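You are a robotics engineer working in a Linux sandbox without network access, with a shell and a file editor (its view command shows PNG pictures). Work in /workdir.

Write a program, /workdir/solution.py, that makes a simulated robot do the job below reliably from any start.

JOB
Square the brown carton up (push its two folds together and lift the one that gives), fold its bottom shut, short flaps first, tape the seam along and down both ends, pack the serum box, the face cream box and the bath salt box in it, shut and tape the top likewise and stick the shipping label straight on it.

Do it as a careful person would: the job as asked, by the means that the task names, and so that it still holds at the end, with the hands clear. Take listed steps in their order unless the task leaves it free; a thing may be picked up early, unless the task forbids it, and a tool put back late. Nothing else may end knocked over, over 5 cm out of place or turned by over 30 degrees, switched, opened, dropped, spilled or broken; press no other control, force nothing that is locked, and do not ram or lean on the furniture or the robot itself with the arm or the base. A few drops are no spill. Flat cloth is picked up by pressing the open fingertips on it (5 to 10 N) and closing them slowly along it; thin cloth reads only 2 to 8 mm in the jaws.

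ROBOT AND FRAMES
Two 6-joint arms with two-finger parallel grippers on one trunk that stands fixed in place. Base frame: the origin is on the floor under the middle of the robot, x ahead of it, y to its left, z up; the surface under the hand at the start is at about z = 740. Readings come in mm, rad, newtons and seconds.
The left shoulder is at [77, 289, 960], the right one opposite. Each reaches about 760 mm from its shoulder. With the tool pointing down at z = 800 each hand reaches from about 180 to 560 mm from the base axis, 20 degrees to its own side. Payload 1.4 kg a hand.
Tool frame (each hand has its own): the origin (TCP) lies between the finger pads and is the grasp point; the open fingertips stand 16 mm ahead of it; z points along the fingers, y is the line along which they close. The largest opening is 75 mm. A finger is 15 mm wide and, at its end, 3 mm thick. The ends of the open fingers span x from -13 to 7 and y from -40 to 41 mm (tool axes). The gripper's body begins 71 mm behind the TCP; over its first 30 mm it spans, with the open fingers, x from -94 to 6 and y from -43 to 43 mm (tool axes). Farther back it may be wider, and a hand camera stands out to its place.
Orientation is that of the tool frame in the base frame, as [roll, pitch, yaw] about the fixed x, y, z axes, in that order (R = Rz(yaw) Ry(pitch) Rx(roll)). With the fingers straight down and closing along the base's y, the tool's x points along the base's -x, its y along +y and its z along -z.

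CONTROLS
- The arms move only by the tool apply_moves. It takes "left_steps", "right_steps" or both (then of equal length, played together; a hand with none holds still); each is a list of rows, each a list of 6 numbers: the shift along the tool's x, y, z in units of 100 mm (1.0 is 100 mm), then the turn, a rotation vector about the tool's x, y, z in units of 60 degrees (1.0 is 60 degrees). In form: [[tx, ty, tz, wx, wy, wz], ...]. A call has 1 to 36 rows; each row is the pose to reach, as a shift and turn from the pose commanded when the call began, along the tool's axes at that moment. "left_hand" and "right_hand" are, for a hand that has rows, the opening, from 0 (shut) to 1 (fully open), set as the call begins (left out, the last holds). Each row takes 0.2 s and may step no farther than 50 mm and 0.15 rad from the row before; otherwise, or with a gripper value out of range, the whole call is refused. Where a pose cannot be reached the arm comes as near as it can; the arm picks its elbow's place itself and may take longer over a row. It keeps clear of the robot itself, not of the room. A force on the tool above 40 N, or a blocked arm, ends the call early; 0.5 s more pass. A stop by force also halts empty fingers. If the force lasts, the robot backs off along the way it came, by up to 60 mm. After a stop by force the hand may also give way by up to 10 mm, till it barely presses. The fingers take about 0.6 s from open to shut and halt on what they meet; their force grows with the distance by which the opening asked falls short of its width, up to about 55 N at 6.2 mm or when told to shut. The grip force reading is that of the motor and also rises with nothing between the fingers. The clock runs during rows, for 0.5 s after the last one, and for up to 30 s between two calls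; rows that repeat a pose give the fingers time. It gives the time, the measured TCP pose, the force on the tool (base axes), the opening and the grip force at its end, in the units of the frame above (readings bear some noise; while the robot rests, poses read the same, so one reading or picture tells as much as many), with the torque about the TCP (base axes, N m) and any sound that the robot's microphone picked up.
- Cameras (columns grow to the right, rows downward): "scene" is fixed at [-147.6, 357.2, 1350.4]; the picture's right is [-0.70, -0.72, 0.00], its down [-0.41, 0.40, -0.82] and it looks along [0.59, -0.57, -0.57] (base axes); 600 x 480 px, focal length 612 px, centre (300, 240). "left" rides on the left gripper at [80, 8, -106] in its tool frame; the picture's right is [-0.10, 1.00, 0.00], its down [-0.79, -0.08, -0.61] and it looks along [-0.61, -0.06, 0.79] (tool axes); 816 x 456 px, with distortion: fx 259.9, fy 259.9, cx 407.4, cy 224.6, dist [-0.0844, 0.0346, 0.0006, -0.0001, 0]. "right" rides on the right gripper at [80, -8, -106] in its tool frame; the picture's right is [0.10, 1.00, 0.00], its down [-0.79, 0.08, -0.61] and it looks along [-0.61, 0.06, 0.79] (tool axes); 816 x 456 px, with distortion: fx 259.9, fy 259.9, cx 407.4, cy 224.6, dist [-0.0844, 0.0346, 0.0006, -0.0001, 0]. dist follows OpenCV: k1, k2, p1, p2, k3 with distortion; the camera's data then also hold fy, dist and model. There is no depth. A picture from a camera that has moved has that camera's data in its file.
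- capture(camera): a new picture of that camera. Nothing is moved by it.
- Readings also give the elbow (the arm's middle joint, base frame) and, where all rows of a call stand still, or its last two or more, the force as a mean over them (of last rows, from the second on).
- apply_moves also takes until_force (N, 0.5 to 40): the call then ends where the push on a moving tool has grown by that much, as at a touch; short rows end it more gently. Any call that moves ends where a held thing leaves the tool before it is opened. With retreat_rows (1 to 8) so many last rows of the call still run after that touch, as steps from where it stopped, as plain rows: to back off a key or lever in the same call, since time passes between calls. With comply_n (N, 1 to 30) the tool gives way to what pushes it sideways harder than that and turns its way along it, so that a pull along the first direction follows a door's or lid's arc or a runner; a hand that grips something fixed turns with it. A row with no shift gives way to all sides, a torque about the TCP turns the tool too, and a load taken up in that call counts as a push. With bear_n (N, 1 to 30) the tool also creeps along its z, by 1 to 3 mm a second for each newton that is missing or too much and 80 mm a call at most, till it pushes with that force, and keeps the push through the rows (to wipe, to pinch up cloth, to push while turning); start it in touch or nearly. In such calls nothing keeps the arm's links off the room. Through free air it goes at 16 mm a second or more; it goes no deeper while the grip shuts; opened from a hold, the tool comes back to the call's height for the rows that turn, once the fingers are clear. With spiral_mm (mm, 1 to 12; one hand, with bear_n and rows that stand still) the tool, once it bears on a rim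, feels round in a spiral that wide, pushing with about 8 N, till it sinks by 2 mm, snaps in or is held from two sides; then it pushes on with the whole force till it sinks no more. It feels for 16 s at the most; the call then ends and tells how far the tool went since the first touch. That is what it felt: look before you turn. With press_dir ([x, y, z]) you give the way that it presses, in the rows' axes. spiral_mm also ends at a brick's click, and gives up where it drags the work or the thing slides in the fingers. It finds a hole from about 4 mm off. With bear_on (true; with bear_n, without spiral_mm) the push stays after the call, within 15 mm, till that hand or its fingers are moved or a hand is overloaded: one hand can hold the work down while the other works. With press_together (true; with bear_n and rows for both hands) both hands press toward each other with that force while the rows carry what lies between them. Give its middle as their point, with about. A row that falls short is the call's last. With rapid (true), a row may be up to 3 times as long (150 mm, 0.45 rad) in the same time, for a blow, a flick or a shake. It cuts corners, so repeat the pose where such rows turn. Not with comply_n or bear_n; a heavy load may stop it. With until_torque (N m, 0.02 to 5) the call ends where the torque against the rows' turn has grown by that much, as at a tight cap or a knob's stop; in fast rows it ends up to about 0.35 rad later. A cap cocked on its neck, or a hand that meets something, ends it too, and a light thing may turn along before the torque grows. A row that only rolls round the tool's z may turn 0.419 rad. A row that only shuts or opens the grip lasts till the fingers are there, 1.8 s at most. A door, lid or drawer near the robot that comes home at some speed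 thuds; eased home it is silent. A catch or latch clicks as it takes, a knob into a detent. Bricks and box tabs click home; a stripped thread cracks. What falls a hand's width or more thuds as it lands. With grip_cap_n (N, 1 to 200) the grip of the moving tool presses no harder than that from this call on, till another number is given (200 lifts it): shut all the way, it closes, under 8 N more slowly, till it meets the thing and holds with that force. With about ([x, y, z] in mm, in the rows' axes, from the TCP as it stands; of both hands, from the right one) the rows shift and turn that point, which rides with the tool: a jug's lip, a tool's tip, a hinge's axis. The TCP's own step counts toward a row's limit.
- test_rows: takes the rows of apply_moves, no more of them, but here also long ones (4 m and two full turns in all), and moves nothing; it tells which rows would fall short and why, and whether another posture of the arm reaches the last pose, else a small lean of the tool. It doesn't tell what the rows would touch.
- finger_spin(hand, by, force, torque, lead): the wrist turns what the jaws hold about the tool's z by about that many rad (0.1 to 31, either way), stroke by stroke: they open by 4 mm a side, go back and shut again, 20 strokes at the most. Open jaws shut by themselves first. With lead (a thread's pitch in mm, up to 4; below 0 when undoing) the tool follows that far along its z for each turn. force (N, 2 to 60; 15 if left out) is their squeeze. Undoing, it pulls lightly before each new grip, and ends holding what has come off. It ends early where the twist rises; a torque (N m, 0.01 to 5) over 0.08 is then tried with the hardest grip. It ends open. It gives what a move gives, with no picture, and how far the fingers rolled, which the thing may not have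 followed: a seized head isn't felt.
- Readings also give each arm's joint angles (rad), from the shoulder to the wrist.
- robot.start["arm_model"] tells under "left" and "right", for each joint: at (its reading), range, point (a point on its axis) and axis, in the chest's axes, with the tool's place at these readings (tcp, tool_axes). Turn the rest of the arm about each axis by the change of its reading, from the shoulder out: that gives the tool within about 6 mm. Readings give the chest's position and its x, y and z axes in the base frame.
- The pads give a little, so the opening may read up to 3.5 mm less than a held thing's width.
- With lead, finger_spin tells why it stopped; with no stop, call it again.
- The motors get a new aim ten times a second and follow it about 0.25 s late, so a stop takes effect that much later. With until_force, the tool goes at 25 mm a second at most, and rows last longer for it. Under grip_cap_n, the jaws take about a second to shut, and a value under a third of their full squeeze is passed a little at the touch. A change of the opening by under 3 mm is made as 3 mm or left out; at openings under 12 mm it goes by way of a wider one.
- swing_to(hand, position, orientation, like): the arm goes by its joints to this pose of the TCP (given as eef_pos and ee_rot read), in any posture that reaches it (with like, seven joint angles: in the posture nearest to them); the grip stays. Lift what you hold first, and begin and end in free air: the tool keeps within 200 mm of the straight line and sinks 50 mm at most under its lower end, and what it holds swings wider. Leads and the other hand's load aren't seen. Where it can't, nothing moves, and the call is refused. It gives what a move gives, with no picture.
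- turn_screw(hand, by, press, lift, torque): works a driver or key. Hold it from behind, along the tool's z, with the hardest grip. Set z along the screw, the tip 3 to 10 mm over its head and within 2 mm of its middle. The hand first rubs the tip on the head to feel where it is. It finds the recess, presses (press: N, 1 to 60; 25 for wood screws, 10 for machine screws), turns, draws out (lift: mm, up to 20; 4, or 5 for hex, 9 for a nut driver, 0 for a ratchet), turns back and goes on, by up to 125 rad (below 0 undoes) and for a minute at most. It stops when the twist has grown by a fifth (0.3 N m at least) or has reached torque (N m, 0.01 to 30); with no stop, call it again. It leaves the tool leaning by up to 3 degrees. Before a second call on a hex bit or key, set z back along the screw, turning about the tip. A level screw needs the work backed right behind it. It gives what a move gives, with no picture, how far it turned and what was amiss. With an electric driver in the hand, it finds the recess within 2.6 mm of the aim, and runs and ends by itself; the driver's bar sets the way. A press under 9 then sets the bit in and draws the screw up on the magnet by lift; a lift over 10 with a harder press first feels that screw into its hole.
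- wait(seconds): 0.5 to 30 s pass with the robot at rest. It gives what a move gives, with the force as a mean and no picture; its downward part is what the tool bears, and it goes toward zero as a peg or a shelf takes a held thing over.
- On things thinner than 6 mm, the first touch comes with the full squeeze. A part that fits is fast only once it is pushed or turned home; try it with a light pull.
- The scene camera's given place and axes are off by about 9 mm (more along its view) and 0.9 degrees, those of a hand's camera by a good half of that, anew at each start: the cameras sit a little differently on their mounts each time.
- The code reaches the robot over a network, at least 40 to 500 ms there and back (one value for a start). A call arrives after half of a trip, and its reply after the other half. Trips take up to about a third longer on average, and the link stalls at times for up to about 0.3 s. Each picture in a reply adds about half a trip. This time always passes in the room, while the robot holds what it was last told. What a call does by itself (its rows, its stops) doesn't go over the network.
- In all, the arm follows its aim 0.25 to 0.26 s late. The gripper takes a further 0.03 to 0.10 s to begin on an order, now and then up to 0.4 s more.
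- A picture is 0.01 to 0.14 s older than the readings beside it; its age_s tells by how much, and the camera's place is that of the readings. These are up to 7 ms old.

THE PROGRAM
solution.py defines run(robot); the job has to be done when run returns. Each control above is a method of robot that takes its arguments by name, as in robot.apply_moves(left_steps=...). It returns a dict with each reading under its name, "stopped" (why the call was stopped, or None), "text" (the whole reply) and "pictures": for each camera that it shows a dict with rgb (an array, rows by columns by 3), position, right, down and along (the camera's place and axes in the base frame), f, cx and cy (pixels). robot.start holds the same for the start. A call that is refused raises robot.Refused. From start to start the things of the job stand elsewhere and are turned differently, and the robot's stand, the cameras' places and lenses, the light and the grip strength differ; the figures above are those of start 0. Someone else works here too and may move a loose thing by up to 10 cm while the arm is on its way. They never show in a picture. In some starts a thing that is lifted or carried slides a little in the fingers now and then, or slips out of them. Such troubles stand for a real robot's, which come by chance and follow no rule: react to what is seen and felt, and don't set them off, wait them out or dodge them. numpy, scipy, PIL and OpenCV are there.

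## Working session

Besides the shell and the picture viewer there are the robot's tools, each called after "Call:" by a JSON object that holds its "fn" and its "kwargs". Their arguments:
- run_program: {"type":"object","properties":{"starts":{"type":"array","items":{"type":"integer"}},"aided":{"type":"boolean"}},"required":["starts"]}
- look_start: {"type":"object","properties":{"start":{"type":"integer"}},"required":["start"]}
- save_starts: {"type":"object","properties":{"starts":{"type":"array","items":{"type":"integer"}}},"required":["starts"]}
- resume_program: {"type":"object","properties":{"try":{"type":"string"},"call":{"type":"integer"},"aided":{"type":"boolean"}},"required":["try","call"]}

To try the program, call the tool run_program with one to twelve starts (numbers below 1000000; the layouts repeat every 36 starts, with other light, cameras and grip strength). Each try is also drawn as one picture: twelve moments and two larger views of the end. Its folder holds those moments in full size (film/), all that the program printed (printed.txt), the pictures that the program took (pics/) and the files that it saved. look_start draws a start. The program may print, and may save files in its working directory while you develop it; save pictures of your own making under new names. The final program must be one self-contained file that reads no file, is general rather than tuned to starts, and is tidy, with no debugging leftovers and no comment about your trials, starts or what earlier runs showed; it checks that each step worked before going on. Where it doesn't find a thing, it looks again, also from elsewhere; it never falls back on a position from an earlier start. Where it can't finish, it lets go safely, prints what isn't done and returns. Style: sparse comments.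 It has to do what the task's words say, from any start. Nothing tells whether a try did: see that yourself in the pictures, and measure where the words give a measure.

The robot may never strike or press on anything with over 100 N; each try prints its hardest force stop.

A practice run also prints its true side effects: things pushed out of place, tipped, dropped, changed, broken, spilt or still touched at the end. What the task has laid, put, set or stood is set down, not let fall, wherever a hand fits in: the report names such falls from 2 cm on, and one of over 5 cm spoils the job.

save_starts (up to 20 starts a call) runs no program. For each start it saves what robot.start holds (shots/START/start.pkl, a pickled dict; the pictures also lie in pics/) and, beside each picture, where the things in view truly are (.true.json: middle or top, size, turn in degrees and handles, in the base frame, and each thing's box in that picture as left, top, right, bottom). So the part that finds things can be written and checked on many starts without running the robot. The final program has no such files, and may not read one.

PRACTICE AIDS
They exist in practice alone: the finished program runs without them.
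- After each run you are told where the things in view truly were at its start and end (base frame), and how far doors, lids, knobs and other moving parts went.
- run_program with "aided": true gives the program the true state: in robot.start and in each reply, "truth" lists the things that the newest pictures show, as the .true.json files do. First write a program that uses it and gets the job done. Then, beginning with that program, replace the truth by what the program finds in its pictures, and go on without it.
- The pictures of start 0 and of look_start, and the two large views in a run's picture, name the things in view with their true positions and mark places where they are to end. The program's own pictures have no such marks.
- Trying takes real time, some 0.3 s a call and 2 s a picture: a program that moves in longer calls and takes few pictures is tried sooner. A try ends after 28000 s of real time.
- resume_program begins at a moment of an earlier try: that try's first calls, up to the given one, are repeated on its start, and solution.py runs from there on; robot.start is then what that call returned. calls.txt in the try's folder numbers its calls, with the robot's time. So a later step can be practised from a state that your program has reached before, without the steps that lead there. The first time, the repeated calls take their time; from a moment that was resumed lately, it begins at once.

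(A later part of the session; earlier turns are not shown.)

```bash
cd /workdir; for s in 9 23; do echo "=== $s"; sed -n '/taping its bottom/,$p' runs/080_start$s/log.txt | grep -v "way " | cut -c1-200 | head -32; done; echo; echo ==== 4;  sed -n '/squaring/,$p' runs/080_start4/log.txt | grep -v "way " | cut -c1-200 | head -70
```

```text
=== 9
[143] t=368.0 real=766 cpu=101    ===== taping its bottom
[145] spot gun 50 [356, -568, 30] err [4, -6, 1] [0.7, 41.0, 0.36]
[147] t=388.3 gun gripped | l p=[297,380,976] e=[-3,0,-4]/1 W=[0,-1,3] o=0.0 | r p=[317,-609,760] e=[0,2,-2]/0 W=[-1,0,1] o=21.8
[150] confirm [-4, -4, -1] 0.51 52 true [-4, -15, 5]
[152] t=397.6 held | l p=[403,-116,928] e=[2,17,-7]/5 W=[-1,-3,-14] o=26.2 | r p=[318,-608,845] e=[1,2,3]/1 W=[0,0,0] o=21.8
   # 153 stopped in row 13 (left hand): the held thing left the tool; the commanded pose is now the measured one
    RETRY stopped in row 13 (left hand): the held thing left the tool; the commanded pose is now the measured one
[165] t=423.2 track Carton [428, -219, -57, 2, 93, 91, 47, 36] err [2, -3, 0, 0, 0, 0, 1, -1] 0.73 175 1
[167] spot gun 50 [352, -570, 31] err [3, -7, 1] [0.71, 42.0, 0.34]
[169] t=435.3 gun gripped | l p=[320,358,949] e=[20,-22,-31]/18 W=[-24,15,23] o=0.0 | r p=[313,-612,761] e=[0,0,-1]/0 W=[0,0,1] o=21.8
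[172] confirm [1, -3, 0] 0.83 31 true [-2, 3, 0]
[174] t=445.1 held | l p=[395,-146,961] e=[10,7,26]/5 W=[1,-6,-20] o=26.0 | r p=[315,-611,844] e=[2,1,2]/0 W=[0,0,0] o=21.8
    RETRY the flaps do not go down
   # 177  the right forearm leant on something, up to 5 N
[185] t=464.1 track Carton [427, -218, -56, 2, 91, 89, 48, 46] err [0, -2, 1, 0, -3, -1, 2, 0] 0.65 181 4
[187] spot gun 50 [349, -567, 31] err [3, -7, 0] [0.71, 41.0, 0.33]
[189] t=482.4 gun gripped | l p=[318,357,949] e=[18,-23,-31]/17 W=[-23,15,24] o=0.0 | r p=[311,-609,761] e=[0,1,-1]/0 W=[0,0,1] o=21.8
[192] confirm [2, -3, 1] 0.8 30 true [0, 2, -1]
[194] t=492.0 held | l p=[393,-150,963] e=[10,4,28]/6 W=[1,-6,-20] o=26.5 | r p=[313,-609,845] e=[1,2,3]/0 W=[0,0,0] o=21.8
    RETRY the flaps do not go down
[205] t=511.1 track Carton [431, -218, -57, 3, 94, 91, 46, 46] err [4, -3, 0, 0, 1, 0, 0, 0] 0.74 178 1
[207] spot gun 50 [349, -566, 31] err [3, -7, 1] [0.69, 40.0, 0.35]
[209] t=522.9 gun gripped | l p=[318,357,947] e=[18,-23,-33]/18 W=[-24,15,25] o=0.0 | r p=[311,-608,761] e=[0,1,-1]/1 W=[0,0,1] o=21.8
[212] confirm [-2, -2, 0] 0.86 31 true [-4, 3, 0]
[214] t=532.8 held | l p=[401,-148,967] e=[12,5,32]/5 W=[1,-6,-20] o=26.1 | r p=[312,-609,842] e=[1,0,0]/1 W=[0,0,0] o=21.8
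    RETRY the flaps do not go down
[225] t=552.9 track Carton [431, -213, -60, 3, 90, 90, 46, 45] err [2, -2, 0, 0, -3, 0, -1, -1] 0.65 177 4
taping its bottom failed: it did not work in several tries
[225] t=552.9 real=1124 cpu=126    ===== letting go
[227] t=567.0 real=1139 cpu=126    ===== setting the box down
[227] t=567.0 real=1139 cpu=126    ===== laying the tape gun down
[227] t=567.0 real=1139 cpu=126    ===== putting the tape gun back
=== 23
[151] t=365.0 real=744 cpu=88    ===== taping its bottom
[153] spot gun 50 [324, -723, 10] err [4, -5, 0] [0.65, 44.0, 0.47]
[155] t=386.0 gun gripped | l p=[298,379,980] e=[-2,-1,0]/0 W=[0,0,0] o=0.0 | r p=[283,-750,768] e=[10,-1,6]/1 W=[-1,-1,-1] o=21.7
[158] confirm [-3, 1, -1] 0.88 57 true [-2, 0, 0]
   # 159 stopped in row 7 (left hand): the arm was blocked (hand on something outside); the commanded pose is now the measured one
    RETRY stopped in row 7 (left hand): the arm was blocked (hand on something outside); the commanded pose is now the measured one
[171] t=411.1 track Carton [449, -252, -63, 3, 90, 90, 46, 43] err [0, 0, 0, 1, 0, -1, -2, 0] 0.63 172 4
[173] spot gun 50 [330, -725, 9] err [15, -5, -1] [0.53, 32.0, 0.27]
[175] t=428.8 gun gripped | l p=[299,380,980] e=[-1,0,0]/0 W=[0,0,0] o=0.0 | r p=[265,-755,754] e=[-13,-5,-8]/3 W=[3,0,1] o=21.7
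[178] confirm [-1, 2, 0] 0.92 55 true [0, 0, 0]
   # 179 stopped in row 7 (left hand): the arm was blocked (hand on something outside); the commanded pose is now the measured one
    RETRY stopped in row 7 (left hand): the arm was blocked (hand on something outside); the commanded pose is now the measured one
[191] t=454.7 track Carton [449, -251, -65, 2, 91, 91, 46, 44] err [-1, -1, 0, 0, 1, -1, -2, -1] 0.56 165 4
[194] t=466.2 track Carton [452, -248, -64, 3, 90, 90, 45, 45] err [2, 1, 1, 1, -1, -2, -3, 1] 0.56 333 4
[196] spot gun 50 [319, -735, -1] err [34, -299, -102] [0.26, 24.0, 0.04]
[198] spot gun 130 [343, -618, -81] err None [0.21, 45.0, 0.34]
[200] spot gun 200 [321, -596, 104] err None [0.16, 40.0, 0.31]
[202] spot gun 400 [285, -439, 92] err [0, -3, -9] [0.45, 56.0, 0.63]
    TRUTH USED
    MOVED the gun has moved
[204] spot gun 50 [294, -407, 102] err [0, 10, -11] [0.46, 21.0, 0.22]
[206] spot gun 130 [284, -409, 88] err [6, 6, -12] [0.4, 52.0, 0.59]
    TRUTH USED
    MOVED the gun has moved
taping its bottom failed: it did not work in several tries
[206] t=508.7 real=1031 cpu=126    ===== letting go
[208] t=512.6 real=1035 cpu=126    ===== setting the box down
[208] t=512.6 real=1035 cpu=126    ===== laying the tape gun down
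[208] t=512.6 real=1035 cpu=126    ===== putting the tape gun back
[210] spot gun 50 [280, -397, 96] err [-2, 10, -8] [0.5, 18.0, 0.27]
[212] spot gun 130 [286, -400, 85] err [10, 5, -14] [0.45, 52.0, 0.57]
    TRUTH USED

==== 4
[28] t=35.8 real=185 cpu=38    ===== squaring the carton up
    parking [330.0, -720.3, 10.0] 1.5
[30] spot gun 50 [371, -643, -28] err [11, -3, 0] [0.7, 42.0, 0.65]
[32] t=73.8 gun gripped | l p=[299,381,979] e=[-1,1,-1]/0 W=[0,0,1] o=75.0 | r p=[295,-624,762] e=[2,-3,0]/0 W=[0,0,0] o=21.8
[39] spot gun 50 [330, -723, 10] err [16, -1, 0] [0.8, 46.0, 0.75]
    stand [428.0, -275.0, -64.0] [-15.0, -15.0, -15.0, -3.1, 14.6]
    flat [391.5, -323.5, -90.8] [422.0, -348.0, -79.0] 0.8
    lying [440.0, -300.0, -90.0] 1.2
    restow bath salt box right [361.0, -40.0, 240.0]
[41] spot bath salt box 50 [322, -108, -46] err [3, -1, 0] [0.9, 15.0, 0.65]
[45] spot bath salt box 130 [316, -107, -43] err [0, 2, 3] [0.72, 36.0, 1.03]
    MOVED the bath salt box has moved
    restow bath salt box right [361.0, -40.0, 240.0]
[48] spot bath salt box 50 [315, -111, -45] err [-1, -2, 1] [0.93, 19.0, 0.65]
[50] t=115.0 grip | l p=[295,379,978] e=[-5,-1,-2]/1 W=[0,0,2] o=0.0 | r p=[312,-113,766] e=[-3,-2,-3]/0 W=[-1,0,2] o=49.5
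[54] t=121.5 down | l p=[296,379,979] e=[-4,-1,-1]/1 W=[0,0,1] o=0.0 | r p=[360,-43,766] e=[-1,-3,-3]/0 W=[0,0,-1] o=49.5
    pair 162 l:reac1.8,trun3.2,room2.9,slop1.8 r:reac2.5,trun8.0,room4.2,slop3.1
[59] spot flat carton 50 [389, -323, -91] err [-2, 0, 0] [0.44, 94.0, 0.23]
[61] t=135.2 dragged | l p=[370,-262,762] e=[-7,10,-4]/3 W=[3,-3,-8] o=0.0 | r p=[430,-505,767] e=[-25,9,0]/6 W=[3,-1,-8] o=0.0
[65] spot flat carton 130 [410, -342, -83] err [-1, 0, 0] [0.64, 144.0, 0.36]
    pair 221 l:reac2.0,trun4.5,room1.7,slop2.3 r:reac2.1,trun8.0,room1.9,slop3.1
[68] spot flat carton 50 [409, -342, -84] err [-2, 0, -1] [0.56, 78.0, 0.19]
[70] t=152.9 dragged | l p=[374,-263,762] e=[-6,7,-3]/2 W=[2,-2,-8] o=0.0 | r p=[436,-513,767] e=[-18,3,0]/4 W=[2,0,-8] o=0.0
[74] spot flat carton 130 [415, -344, -79] err [5, 1, 0] [0.56, 144.0, 0.36]
[77] spot flat carton 50 [418, -345, -79] err [8, 0, 0] [0.65, 70.0, 0.09]
[79] t=169.4 touch | l p=[386,-220,756] e=[-3,8,0]/3 W=[3,-8,-8] o=0.0 | r p=[457,-595,758] e=[-1,7,-1]/1 W=[-1,4,0] o=0.0
[81] t=174.3 shove 26 | l p=[386,-218,758] e=[0,1,2]/0 W=[1,-4,-5] o=0.0 | r p=[450,-577,853] e=[-1,-13,2]/3 W=[-1,7,-1] o=0.0
[83] t=180.8 astride | l p=[385,-217,757] e=[0,3,1]/0 W=[0,-3,-5] o=0.0 | r p=[455,-559,817] e=[-2,-2,1]/0 W=[0,0,-1] o=74.8
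[84] t=184.0 99 | l p=[385,-217,756] e=[-1,3,0]/0 W=[0,-2,-5] o=0.0 | r p=[405,-390,876] e=[-23,10,-22]/7 W=[0,0,1] o=74.8
[86] t=188.9 136 | l p=[360,-91,906] e=[-2,1,0]/0 W=[0,0,0] o=0.0 | r p=[398,-337,838] e=[-18,-1,-16]/4 W=[0,0,0] o=74.8
[91] t=204.6 track Lying [407, -333, -79, 13, 3, 1, 15, 6] err None 0.46 189 4
[91] spot flat carton 130 [410, -331, -78] err [0, 3, 0] [0.53, 144.0, 0.34]
[94] spot flat carton 50 [419, -335, -78] err [8, -1, 0] [0.65, 73.0, 0.08]
[96] t=222.2 touch | l p=[378,-206,756] e=[-3,9,0]/2 W=[2,-7,-8] o=0.0 | r p=[457,-580,758] e=[-2,9,-1]/3 W=[0,3,-1] o=0.0
[98] t=227.1 shove 26 | l p=[379,-205,757] e=[1,1,1]/1 W=[0,-4,-5] o=0.0 | r p=[453,-562,852] e=[2,-14,0]/3 W=[-2,6,0] o=0.0
[100] t=233.7 astride | l p=[379,-204,757] e=[1,2,1]/0 W=[0,-2,-4] o=0.0 | r p=[451,-544,816] e=[1,-1,0]/0 W=[0,0,0] o=75.0
[101] t=236.8 99 | l p=[378,-204,757] e=[1,2,1]/0 W=[0,-2,-4] o=0.0 | r p=[397,-378,878] e=[-19,7,-20]/6 W=[0,0,1] o=75.0
[103] t=241.7 136 | l p=[351,-80,906] e=[1,-1,0]/0 W=[0,0,0] o=0.0 | r p=[386,-324,839] e=[-17,-2,-15]/4 W=[0,0,0] o=75.0
[108] t=266.5 track Lying [405, -328, -80, 17, 1, 15, 4, 0] err None 0.44 164 4
[108] spot flat carton 130 [401, -329, -80] err [-9, -8, -2] [0.44, 129.0, 0.27]
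[112] spot flat carton 50 [418, -319, -78] err [8, 2, 0] [0.63, 75.0, 0.12]
[115] spot flat carton 130 [413, -321, -77] err [3, 0, 1] [0.7, 144.0, 0.37]
    MOVED the flat carton has moved
[118] spot flat carton 50 [442, -314, -77] err [33, 7, 1] [0.44, 76.0, 0.09]
[121] spot flat carton 130 [414, -321, -78] err [4, 0, 0] [0.65, 144.0, 0.38]
   # 123 stopped in row 4 (left hand): the force on the tool passed its limit at 40 N (the readings are from after the stop); the commanded pose is now the measured one
    RETRY stopped in row 4 (left hand): the force on the tool passed its limit at 40 N (the readings are from after the stop); the commanded pose is now the measured one
[130] spot flat carton 130 [409, -324, -77] err [-1, -3, 1] [0.58, 144.0, 0.36]
squaring the carton up failed: it did not work in several tries
[130] t=322.1 real=618 cpu=70    ===== letting go
[132] t=326.8 real=623 cpu=70    ===== setting the box down
[132] t=326.8 real=623 cpu=70    ===== laying the tape gun down
[132] t=326.8 real=623 cpu=70    ===== putting the tape gun back
[134] spot gun 50 [328, -722, 10] err [13, 0, 0] [0.78, 48.0, 0.72]
[136] t=334.3 gun gripped | l p=[296,382,977] e=[-4,2,-3]/0 W=[0,0,2] o=14.0 | r p=[252,-751,761] e=[0,2,-1]/0 W=[0,0,1] o=21.8
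   # 141  right hand out of reach, approached as far as the arm can: row 1 (row 1: the arm can't take that pose from this posture; short by 0.0 mm and 0.07 rad)
    RETRY a pose is out of reach
[145] spot gun 50 [370, -649, -30] err [10, -5, 1] [0.68, 52.0, 0.53]
[145] t=347.3 real=657 cpu=70    ===== clearing the hands
not done: squaring the carton up, folding its bottom shut, taping its bottom, turning it upright, packing the boxes, folding its top shut, taping its top, sticking the label on
```

```bash
cd /workdir; grep -H "shove\| 99 \| 136 " runs/080_start*/log.txt | sed 's/runs.080_//; s/.log.txt//; s/| l p=[^|]*//' | cut -c1-140; ls runs/080_start23/film runs/080_start4/film; sed -n '175,200p' runs/080_start23/calls.txt | tr '\n' ';'
```

```text
start0:[65] t=131.4 shove 26 | r p=[425,-455,852] e=[1,-12,1]/2 W=[0,6,-1] o=0.0
start0:[68] t=140.5 99 | r p=[427,-287,899] e=[-4,-12,2]/2 W=[1,4,-10] o=75.1
start0:[70] t=145.1 136 | r p=[424,-215,854] e=[-9,-3,0]/2 W=[2,1,-8] o=75.1
start1:[66] t=134.9 shove 26 | r p=[472,-389,850] e=[-1,-11,-1]/2 W=[0,6,-1] o=0.0
start1:[69] t=144.7 99 | r p=[471,-215,898] e=[1,-3,0]/0 W=[0,2,-8] o=75.0
start1:[83] t=175.6 99 | r p=[453,-180,890] e=[-3,3,-8]/1 W=[0,0,-4] o=75.0
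start1:[85] t=180.3 136 | r p=[455,-126,855] e=[-6,-6,1]/1 W=[1,1,-8] o=75.0
start17:[46] t=107.3 shove 26 | r p=[561,-437,853] e=[4,-8,2]/2 W=[-3,5,-1] o=0.0
start17:[49] t=118.0 99 | r p=[480,-284,899] e=[1,-2,2]/1 W=[-1,2,-8] o=74.9
start17:[51] t=123.0 136 | r p=[439,-229,855] e=[-7,-2,2]/2 W=[2,1,-10] o=74.9
start23:[85] t=174.7 shove 26 | r p=[483,-520,850] e=[0,-8,-1]/2 W=[-2,5,0] o=0.0
start23:[88] t=185.2 99 | r p=[431,-353,898] e=[-1,-1,1]/1 W=[0,2,-8] o=74.9
start23:[90] t=190.2 136 | r p=[407,-291,854] e=[-7,0,0]/2 W=[2,1,-9] o=74.5
start30:[65] t=120.2 shove 26 | r p=[460,-279,851] e=[4,-11,0]/2 W=[-2,6,-1] o=0.0
start30:[68] t=130.0 99 | r p=[413,-109,899] e=[-1,-2,1]/0 W=[0,2,-8] o=75.1
start30:[70] t=134.6 136 | r p=[395,-48,855] e=[-2,-4,1]/1 W=[0,0,-8] o=75.1
start30:[144] up roller 99 6 10 beta 87
start32:[108] t=194.9 shove 26 | r p=[577,-341,848] e=[3,-7,-3]/1 W=[-1,6,0] o=0.0
start32:[111] t=205.4 99 | r p=[544,-179,902] e=[0,-9,4]/1 W=[1,3,-10] o=74.9
start32:[113] t=210.0 136 | r p=[527,-113,857] e=[-7,-7,3]/2 W=[3,2,-10] o=74.9
start4:[81] t=174.3 shove 26 | r p=[450,-577,853] e=[-1,-13,2]/3 W=[-1,7,-1] o=0.0
start4:[84] t=184.0 99 | r p=[405,-390,876] e=[-23,10,-22]/7 W=[0,0,1] o=74.8
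start4:[86] t=188.9 136 | r p=[398,-337,838] e=[-18,-1,-16]/4 W=[0,0,0] o=74.8
start4:[98] t=227.1 shove 26 | r p=[453,-562,852] e=[2,-14,0]/3 W=[-2,6,0] o=0.0
start4:[101] t=236.8 99 | r p=[397,-378,878] e=[-19,7,-20]/6 W=[0,0,1] o=75.0
start4:[103] t=241.7 136 | r p=[386,-324,839] e=[-17,-2,-15]/4 W=[0,0,0] o=75.0
start9:[64] t=137.5 shove 26 | r p=[545,-336,852] e=[3,-11,0]/2 W=[-1,6,-1] o=0.0
start9:[67] t=148.3 99 | r p=[495,-169,900] e=[2,-3,2]/1 W=[-1,2,-8] o=75.0
start9:[81] t=174.1 99 | r p=[475,-153,887] e=[-9,-2,-11]/3 W=[0,1,-4] o=74.8
start9:[83] t=179.2 136 | r p=[468,-96,857] e=[-1,-8,3]/1 W=[1,1,-9] o=74.9
runs/080_start23/film:
00_0s.png
01_21s.png
02_76s.png
03_98s.png
04_126s.png
05_151s.png
06_200s.png
07_253s.png
08_329s.png
09_403s.png
10_513s.png
11_582s.png

runs/080_start4/film:
00_0s.png
01_22s.png
02_36s.png
03_81s.png
04_105s.png
05_119s.png
06_144s.png
07_165s.png
08_199s.png
09_259s.png
10_298s.png
11_350s.png
175 428.8 s apply_moves;176 430.6 s apply_moves;177 434.2 s apply_moves;178 434.4 s capture;179 437.3 s apply_moves;180 438.2 s swing_to;181 439.6 s apply_moves;182 441.3 s apply_moves;183 443.5 s apply_moves;184 444.6 s apply_moves;185 446.8 s apply_moves;186 447.9 s apply_moves;187 449.4 s apply_moves;188 450.8 s apply_moves;189 454.7 s apply_moves;190 455.0 s capture;191 455.3 s capture;192 466.2 s apply_moves;193 466.5 s capture;194 466.8 s capture;195 486.4 s apply_moves;196 486.6 s capture;197 489.9 s apply_moves;198 490.1 s capture;199 492.0 s apply_moves;200 492.2 s capture;
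```

View /workdir/runs/080_start23/film.png

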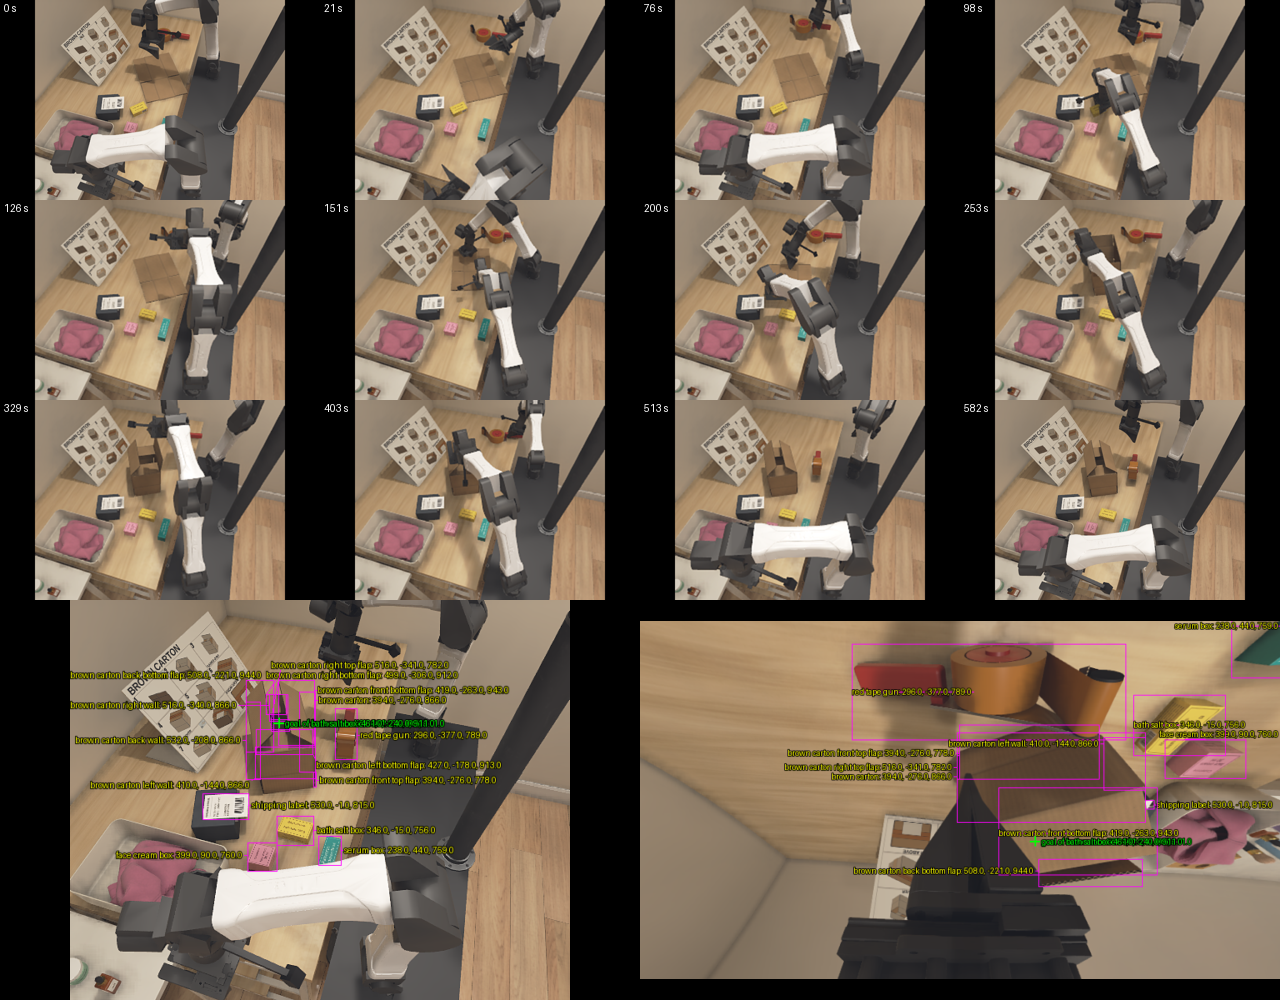

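```bash
cd /workdir; for s in 1 9; do sed -n '/touch/,/folding its bottom/p' runs/080_start$s/log.txt | grep -v "way " | cut -c1-170 | head -14; done;  echo; sed -n '/turning it upright/,$p' runs/080_start32/log.txt | grep -v "way " | cut -c1-190 | head -120
```

```text
[64] t=130.8 touch | l p=[468,-30,754] e=[-2,13,0]/3 W=[1,-8,-7] o=0.0 | r p=[471,-411,756] e=[-3,15,-3]/3 W=[0,2,1] o=0.0
[66] t=134.9 shove 26 | l p=[468,-29,755] e=[0,1,1]/0 W=[0,-4,-5] o=0.0 | r p=[472,-389,850] e=[-1,-11,-1]/2 W=[0,6,-1] o=0.0
[68] t=141.6 astride | l p=[469,-28,756] e=[1,2,1]/0 W=[0,-2,-4] o=0.0 | r p=[475,-376,819] e=[2,-3,4]/1 W=[0,0,-2] o=75.0
[69] t=144.7 99 | l p=[469,-28,756] e=[1,2,1]/0 W=[0,-2,-4] o=0.0 | r p=[471,-215,898] e=[1,-3,0]/0 W=[0,2,-8] o=75.0
   # 71 stopped in row 9 (right hand): the force on the tool passed its limit at 40 N (the readings are from after the stop); the commanded pose is now the measured one
    RETRY stopped in row 9 (right hand): the force on the tool passed its limit at 40 N (the readings are from after the stop); the commanded pose is now the measured one
[77] t=157.5 track Lying [463, -131, -94, 1, -3, 4, -12, 0] err [0, -11, 0, -4, -3, 4, -12, 0] 0.62 174 4
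    TRUTH USED
[80] confirm [-1, -1, 0] 0.77 32 true [0, 0, 0]
[82] t=173.8 astride | l p=[466,19,755] e=[-6,19,0]/4 W=[1,-6,-7] o=0.0 | r p=[451,-247,898] e=[-1,4,5]/0 W=[1,0,-2] o=75.0
[83] t=175.6 99 | l p=[467,19,755] e=[-5,19,1]/4 W=[1,-6,-7] o=0.0 | r p=[453,-180,890] e=[-3,3,-8]/1 W=[0,0,-4] o=75.0
[85] t=180.3 136 | l p=[477,129,895] e=[-5,-1,-9]/2 W=[0,2,3] o=0.0 | r p=[455,-126,855] e=[-6,-6,1]/1 W=[1,1,-8] o=75.0
[90] t=196.6 track Lying [456, -119, -94, 3, 7, -10, 0, -5] err [1, 10, 0, 5, 7, -10, 0, -5] 0.65 156 4
[92] confirm [-2, -1, 0] 0.79 54 true [-1, -10, 0]
[62] t=132.9 touch | l p=[445,12,755] e=[-5,13,0]/3 W=[3,-9,-9] o=0.0 | r p=[550,-356,757] e=[-5,12,-2]/2 W=[-1,3,0] o=0.0
[64] t=137.5 shove 26 | l p=[447,14,756] e=[2,1,1]/0 W=[1,-4,-5] o=0.0 | r p=[545,-336,852] e=[3,-11,0]/2 W=[-1,6,-1] o=0.0
[66] t=145.1 astride | l p=[446,14,755] e=[1,2,0]/0 W=[0,-2,-4] o=0.0 | r p=[544,-323,818] e=[3,-3,2]/1 W=[0,0,-1] o=75.0
[67] t=148.3 99 | l p=[446,15,755] e=[1,3,0]/0 W=[1,-3,-5] o=0.0 | r p=[495,-169,900] e=[2,-3,2]/1 W=[-1,2,-8] o=75.0
   # 69 stopped in row 9 (right hand): the force on the tool passed its limit at 40 N (the readings are from after the stop); the commanded pose is now the measured one
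    RETRY stopped in row 9 (right hand): the force on the tool passed its limit at 40 N (the readings are from after the stop); the commanded pose is now the measured one
[75] t=161.4 track Lying [472, -88, -77, 5, -1, -1, -8, -1] err [2, -3, 0, 0, -1, -1, -8, -1] 0.72 134 1
[78] confirm [2, 3, -1] 0.83 37 true [-2, 3, 0]
[80] t=172.3 astride | l p=[436,48,755] e=[-8,19,0]/4 W=[4,-9,-11] o=0.0 | r p=[496,-213,900] e=[-2,2,6]/1 W=[0,0,-2] o=75.0
[81] t=174.1 99 | l p=[436,47,755] e=[-8,19,-1]/5 W=[4,-9,-11] o=0.0 | r p=[475,-153,887] e=[-9,-2,-11]/3 W=[0,1,-4] o=74.8
[83] t=179.2 136 | l p=[413,156,898] e=[-3,1,-8]/2 W=[0,1,3] o=0.0 | r p=[468,-96,857] e=[-1,-8,3]/1 W=[1,1,-9] o=74.9
[88] t=196.2 track Lying [468, -91, -80, 0, 1, -2, -1, -3] err [0, 1, 0, 3, 1, -2, -1, -3] 0.68 129 4
[90] confirm [0, -1, 0] 0.78 52 true [0, -1, 0]
[92] t=215.5 gripped | l p=[298,379,978] e=[-2,-1,-2]/1 W=[0,-1,1] o=0.0 | r p=[367,-110,922] e=[4,0,10]/4 W=[-3,0,-3] o=3.2

[267] t=633.6 real=1351 cpu=146    ===== turning it upright
    lying [475.0, -210.0, -65.0] 1.2
[270] confirm [0, -1, -1] 0.63 81 true [-4, 2, -1]
[272] t=649.6 pinch | l p=[353,-155,873] e=[0,1,0]/0 W=[3,-4,0] o=0.0 | r p=[502,-359,861] e=[0,2,-4]/1 W=[-4,3,1] o=0.0
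[273] t=654.8 lying | l p=[417,-99,882] e=[-2,-2,1]/0 W=[2,-4,0] o=0.0 | r p=[513,-331,875] e=[-2,1,-4]/1 W=[-2,4,0] o=0.0
[277] t=659.1 track Lying [479, -210, -64, 0, -1, 3, -5, -4] err [1, -3, 0, 0, -2, 3, -7, -5] 0.68 131 2
[279] confirm [-2, 2, 0] 0.79 58 true [-1, 3, 0]
[281] t=671.3 gripped | l p=[297,379,978] e=[-3,-1,-2]/1 W=[0,0,2] o=0.0 | r p=[386,-254,922] e=[2,3,10]/3 W=[-1,-2,-3] o=3.0
[282] t=676.9 stands | l p=[297,379,978] e=[-3,-1,-2]/1 W=[0,0,2] o=0.0 | r p=[510,-170,905] e=[-5,-1,5]/1 W=[1,1,-5] o=3.0
[287] t=685.1 track Carton [450, -210, -58, -1, 0, -1, 2, -2] err [1, -3, 0, 0, -2, -1, 1, -3] 0.74 141 1
[287] t=685.1 real=1471 cpu=155    ===== packing the boxes
    pair 53 l:reac3.2,trun8.0,slop1.4,cart1.8,room5.6 r:reac1.7,trun6.8,slop1.5,cart3.1,room6.0
[291] confirm [-2, 0, 0] 0.72 74 true [-1, 3, 0]
[292] t=693.9 spread | l p=[528,-153,905] e=[-5,-9,2]/1 W=[4,3,0] o=0.0 | r p=[361,-268,910] e=[1,5,4]/1 W=[-4,-4,0] o=0.0
[297] t=699.1 track Carton [461, -205, -60, -1, 0, 0, -18, 80] err [0, -4, 0, 0, -1, 0, 0, 82] 0.66 161 4
    TRUTH USED
    pair 56 l:reac2.5,trun8.0,slop1.3,cart1.4,room5.9 r:reac1.7,trun7.2,slop1.5,cart3.0,room6.0
[300] confirm [-1, 1, -1] 0.63 87 true [0, 0, 0]
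[301] t=712.9 spread | l p=[538,-147,907] e=[-8,-9,4]/1 W=[4,3,0] o=0.0 | r p=[368,-260,907] e=[-1,2,1]/1 W=[-4,-3,0] o=0.0
[305] t=716.3 track Carton [476, -192, -59, -1, 0, 87, -17, 80] err [1, -2, 0, 0, -1, 87, 3, 82] 0.66 155 4
    TRUTH USED
    pair 51 l:reac2.3,trun8.0,slop1.3,cart1.7,room4.9 r:reac2.0,trun8.0,slop1.6,cart2.7,room6.0
[309] confirm [0, -1, 1] 0.65 90 true [0, 0, 0]
[310] t=729.8 spread | l p=[557,-131,908] e=[-3,-7,5]/1 W=[4,2,0] o=0.0 | r p=[386,-247,910] e=[2,3,4]/1 W=[-4,-2,-2] o=0.0
[315] t=735.7 track Carton [489, -186, -63, -1, 0, -2, -17, -6] err [1, -4, 0, 0, -1, -2, 3, -3] 0.81 140 1
[317] confirm [-2, 3, 0] 0.88 61 true [-1, 4, 0]
[320] t=749.3 shifted | l p=[298,378,979] e=[-2,-2,-1]/0 W=[0,0,1] o=0.0 | r p=[382,-256,887] e=[-2,-1,-2]/1 W=[0,0,1] o=3.0
[325] t=757.4 track Carton [454, -205, -57, -1, 0, -1, -15, -6] err [1, -3, 0, 0, -2, -1, 3, -4] 0.76 134 1
    pack bath salt box r:reac-29.9,trun5.5,room-0.9,into1.3 r:reac2.1,trun8.0,cart1.0
    restow bath salt box left [390.0, 10.0, 330.0]
[327] spot bath salt box 50 [466, 363, 312] err [-43, 29, -18] [0.46, 20.0, 0.33]
[330] spot bath salt box 130 [507, 338, 329] err [-2, 4, -1] [0.51, 36.0, 0.64]
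[333] t=778.2 grip | l p=[509,337,769] e=[2,-1,0]/0 W=[-1,0,1] o=49.5 | r p=[297,-379,980] e=[-3,1,0]/0 W=[0,0,-1] o=0.0
[337] t=784.2 down | l p=[387,12,768] e=[-3,2,-1]/1 W=[1,-1,-4] o=49.5 | r p=[297,-379,980] e=[-3,1,0]/0 W=[0,0,0] o=0.0
    pack bath salt box r:reac1.3,trun5.5,room1.3,into1.3 r:reac2.1,trun8.0,cart1.0
[341] spot bath salt box 50 [389, 5, 333] err [0, -7, 2] [0.68, 18.0, 0.62]
[343] t=796.5 grip | l p=[300,381,983] e=[0,1,3]/0 W=[0,0,-2] o=72.6 | r p=[390,4,765] e=[0,-1,-4]/0 W=[-1,0,2] o=49.5
   # 345 stopped in row 1 (right hand): the held thing left the tool; the commanded pose is now the measured one
    RETRY stopped in row 1 (right hand): the held thing left the tool; the commanded pose is now the measured one
[352] spot bath salt box 130 [387, 10, 331] err [-1, 0, -1] [0.77, 33.0, 0.94]
[355] t=818.1 track Carton [454, -205, -57, -1, 0, -1, -15, -6] err [1, -3, 0, 0, -1, -1, 3, -3] 0.82 140 1
    pack bath salt box r:reac1.2,trun5.3,room1.3,into1.3 r:reac2.2,trun8.0,cart1.0
    pack bath salt box r:reac1.2,trun5.3,room1.3,into1.3 r:reac2.2,trun8.0,cart1.0
[357] spot bath salt box 50 [387, 5, 335] err [-2, -6, 3] [0.69, 18.0, 0.59]
[359] t=832.7 grip | l p=[300,380,977] e=[0,0,-3]/1 W=[0,0,2] o=0.0 | r p=[387,3,768] e=[0,-2,-1]/0 W=[-1,0,0] o=49.5
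[363] t=844.7 down | l p=[300,380,978] e=[0,0,-2]/1 W=[0,0,1] o=0.0 | r p=[472,-187,782] e=[-9,1,-2]/1 W=[1,0,-2] o=49.5
[368] t=854.3 track Carton [454, -204, -57, -1, 0, -1, -15, -7] err [1, -2, 0, -1, -1, -1, 3, -4] 0.75 131 1
    pack face cream box r:reac-12.0,trun8.0,room-0.1,into-2.1 r:reac1.1,trun8.0,cart-1.0
    restow face cream box left [390.0, 10.0, 30.0]
[370] spot face cream box 50 [523, 228, -1] err [-1, 1, 0] [0.91, 16.0, 0.96]
[372] t=866.1 grip | l p=[525,230,775] e=[2,2,-3]/1 W=[-1,0,1] o=54.5 | r p=[301,-380,983] e=[1,0,3]/1 W=[0,0,-2] o=0.0
[376] t=871.5 down | l p=[390,14,777] e=[0,4,-1]/1 W=[0,0,-2] o=54.5 | r p=[302,-380,983] e=[2,0,3]/1 W=[0,0,-2] o=0.0
    pack face cream box r:reac1.3,trun6.6,room2.2,into1.3 r:reac1.5,trun8.0,cart0.5
[380] spot face cream box 50 [392, 12, 30] err [0, -2, 0] [0.63, 16.0, 1.05]
[382] t=881.9 grip | l p=[301,381,976] e=[1,1,-4]/1 W=[0,0,2] o=74.6 | r p=[397,16,775] e=[-2,0,-3]/0 W=[0,0,1] o=54.5
[386] t=890.7 down | l p=[301,380,976] e=[1,0,-4]/1 W=[0,0,3] o=74.6 | r p=[442,-221,807] e=[-6,-3,22]/0 W=[2,3,-12] o=54.8
    RETRY the face cream box does not go down
[393] t=902.2 down | l p=[291,381,1029] e=[-2,1,-5]/1 W=[0,0,3] o=74.6 | r p=[396,13,774] e=[-3,-4,-4]/1 W=[0,0,0] o=54.5
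[398] t=910.3 track Carton [455, -205, -57, -1, 0, -1, -15, -7] err [1, -3, 0, -1, -1, -1, 3, -4] 0.72 142 1
    pack face cream box r:reac1.3,trun6.6,room2.2,into1.3 r:reac1.5,trun8.0,cart0.5
    pack face cream box r:reac1.3,trun6.6,room2.2,into1.3 r:reac1.5,trun8.0,cart0.5
[400] spot face cream box 50 [391, 10, 31] err [1, -2, 1] [0.62, 16.0, 1.03]
[402] t=923.1 grip | l p=[299,380,978] e=[-1,0,-2]/1 W=[0,0,1] o=0.0 | r p=[396,12,775] e=[-2,-2,-3]/1 W=[0,0,1] o=55.1
[406] t=932.7 down | l p=[299,380,977] e=[-1,0,-3]/1 W=[0,0,2] o=0.0 | r p=[442,-221,795] e=[-7,-3,10]/1 W=[1,1,-7] o=54.5
[411] t=942.2 track Carton [455, -204, -57, -1, 0, 0, -16, -7] err [0, -2, 0, -1, -1, 0, 1, -4] 0.74 138 1
    pack serum box r:reac1.9,trun4.9,room1.8,into1.3 r:reac1.3,trun7.7,cart0.8
    pack serum box r:reac1.9,trun4.9,room1.8,into1.3 r:reac1.3,trun7.7,cart0.8
[413] spot serum box 50 [388, 106, 30] err [3, -1, 0] [0.75, 18.0, 0.87]
[415] t=954.7 grip | l p=[299,382,977] e=[-1,2,-3]/1 W=[0,0,2] o=0.0 | r p=[374,97,775] e=[0,-1,0]/0 W=[0,0,0] o=37.6
[419] t=962.3 down | l p=[299,382,977] e=[-1,2,-3]/1 W=[0,0,2] o=0.0 | r p=[434,-219,817] e=[-4,-4,-6]/1 W=[0,0,1] o=37.6
[424] t=971.3 track Carton [455, -204, -57, -1, 0, -1, -16, -7] err [0, -3, 0, -1, -1, -1, 1, -4] 0.74 140 1
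[424] t=971.3 real=2066 cpu=195    ===== folding its top shut
    pair 129 l:reac2.2,trun4.4,flap1.8,room1.9 r:reac1.8,trun8.0,flap1.8,room1.8
[427] confirm [1, 1, 0] 0.71 135 true [0, 3, 0]
[428] t=984.1 in | l p=[373,-132,811] e=[6,-2,-2]/1 W=[-1,1,-1] o=74.9 | r p=[480,-316,816] e=[-4,2,2]/1 W=[0,0,-3] o=74.9
[429] t=986.3 pinched | l p=[368,-127,806] e=[1,3,-7]/1 W=[0,1,0] o=15.8 | r p=[483,-319,812] e=[-2,-2,-2]/0 W=[0,0,-1] o=17.2
[434] t=992.4 track Carton [458, -205, -57, -1, 94, 91, -17, -3] err [3, -4, 0, 0, 1, 1, 1, -1] 0.69 173 4
[436] confirm [0, -2, 1] 0.81 39 true [-3, 4, 0]
[438] t=1005.6 flap held | l p=[472,-73,901] e=[1,3,-3]/1 W=[0,1,0] o=2.6 | r p=[301,-380,978] e=[1,0,-2]/1 W=[0,0,1] o=0.0
[440] t=1015.7 creased | l p=[420,-112,862] e=[3,-2,13]/7 W=[-1,0,-12] o=3.3 | r p=[301,-380,978] e=[1,0,-2]/1 W=[0,0,1] o=0.0
[446] t=1024.0 track Carton [457, -210, -57, 0, 88, 88, -18, 38] err [-1, -3, 0, 0, -5, -3, 3, -4] 0.72 173 1
[449] confirm [2, 1, 1] 0.84 42 true [1, 3, 0]
[451] t=1037.2 flap held | l p=[326,-175,898] e=[5,2,-3]/0 W=[-2,3,2] o=2.6 | r p=[301,-380,982] e=[1,0,2]/1 W=[0,0,-1] o=0.0
[453] t=1047.7 creased | l p=[426,-126,903] e=[37,7,54]/18 W=[0,-9,-19] o=3.0 | r p=[302,-380,983] e=[2,0,3]/1 W=[0,0,-2] o=0.0
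[459] t=1054.8 track Carton [466, -209, -59, 0, 90, 90, 27, 42] err [0, -2, 0, 1, -3, -1, -1, -1] 0.74 165 1
[461] confirm [5, -3, 2] 0.78 50 true [0, 2, 0]
[463] t=1063.8 flap held | l p=[372,-150,897] e=[1,-2,-1]/1 W=[0,2,0] o=2.6 | r p=[300,-380,978] e=[0,0,-2]/0 W=[0,0,2] o=0.0
[465] t=1072.7 creased | l p=[434,-123,905] e=[34,7,55]/16 W=[0,-9,-20] o=3.6 | r p=[300,-380,977] e=[0,0,-3]/0 W=[0,0,2] o=0.0
[471] t=1080.7 track Carton [471, -205, -63, -1, 88, 89, 30, 41] err [2, -2, 0, 1, -4, -2, 2, -1] 0.74 173 1
[473] confirm [1, -3, 1] 0.71 57 true [-2, 2, 0]
[475] t=1090.6 flap held | l p=[384,-139,896] e=[1,-2,0]/1 W=[1,1,0] o=2.6 | r p=[300,-379,979] e=[0,1,-1]/1 W=[0,0,1] o=0.0
[477] t=1099.6 creased | l p=[444,-116,905] e=[34,7,55]/16 W=[-1,-8,-20] o=3.6 | r p=[300,-379,979] e=[0,1,-1]/1 W=[0,0,0] o=0.0
[483] t=1108.7 track Carton [473, -199, -68, -2, 92, 90, 29, 42] err [1, -3, 0, -1, 0, 0, 0, 0] 0.69 168 4
[485] confirm [0, -5, 0] 0.63 62 true [-1, 3, 0]
[488] t=1128.3 shifted | l p=[299,379,976] e=[-1,-1,-4]/1 W=[0,0,3] o=0.0 | r p=[438,-99,886] e=[0,0,2]/1 W=[0,0,-1] o=3.0
[493] t=1136.3 track Carton [462, -210, -58, -3, 90, 89, 30, 84] err [1, -3, 0, -1, -2, -1, 2, 42] 0.61 171 4
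    TRUTH USED
[495] confirm [3, -1, 2] 0.78 43 true [0, 0, 0]
[497] t=1151.6 flap held | l p=[369,-150,899] e=[1,-1,2]/1 W=[1,0,-1] o=2.6 | r p=[301,-380,977] e=[1,0,-3]/0 W=[0,0,2] o=0.0
[499] t=1160.5 creased | l p=[429,-128,902] e=[34,5,53]/18 W=[0,-8,-20] o=2.6 | r p=[301,-380,977] e=[1,0,-3]/0 W=[0,0,2] o=0.0
[505] t=1167.5 track Carton [470, -213, -60, -3, 92, 89, 29, 42] err [0, -3, 0, -1, -1, -1, 1, 0] 0.7 167 4
folding its top shut failed: it did not work in several tries
[505] t=1167.5 real=2576 cpu=234    ===== letting go
[507] t=1176.8 real=2589 cpu=235    ===== setting the box down
[507] t=1176.8 real=2589 cpu=235    ===== laying the tape gun down
[507] t=1176.8 real=2589 cpu=235    ===== putting the tape gun back
[509] spot gun 50 [424, -614, 27] err [15, 3, 1] [0.79, 46.0, 0.75]
[511] t=1183.6 gun gripped | l p=[300,381,976] e=[0,1,-4]/1 W=[0,0,3] o=13.9 | r p=[382,-657,766] e=[-1,-2,4]/0 W=[1,0,-1] o=21.8
[518] spot gun 50 [530, -531, -3] err [11, -3, 0] [0.71, 40.0, 0.78]
[518] t=1192.0 real=2625 cpu=235    ===== clearing the hands
not done: folding its top shut, taping its top, sticking the label on
```

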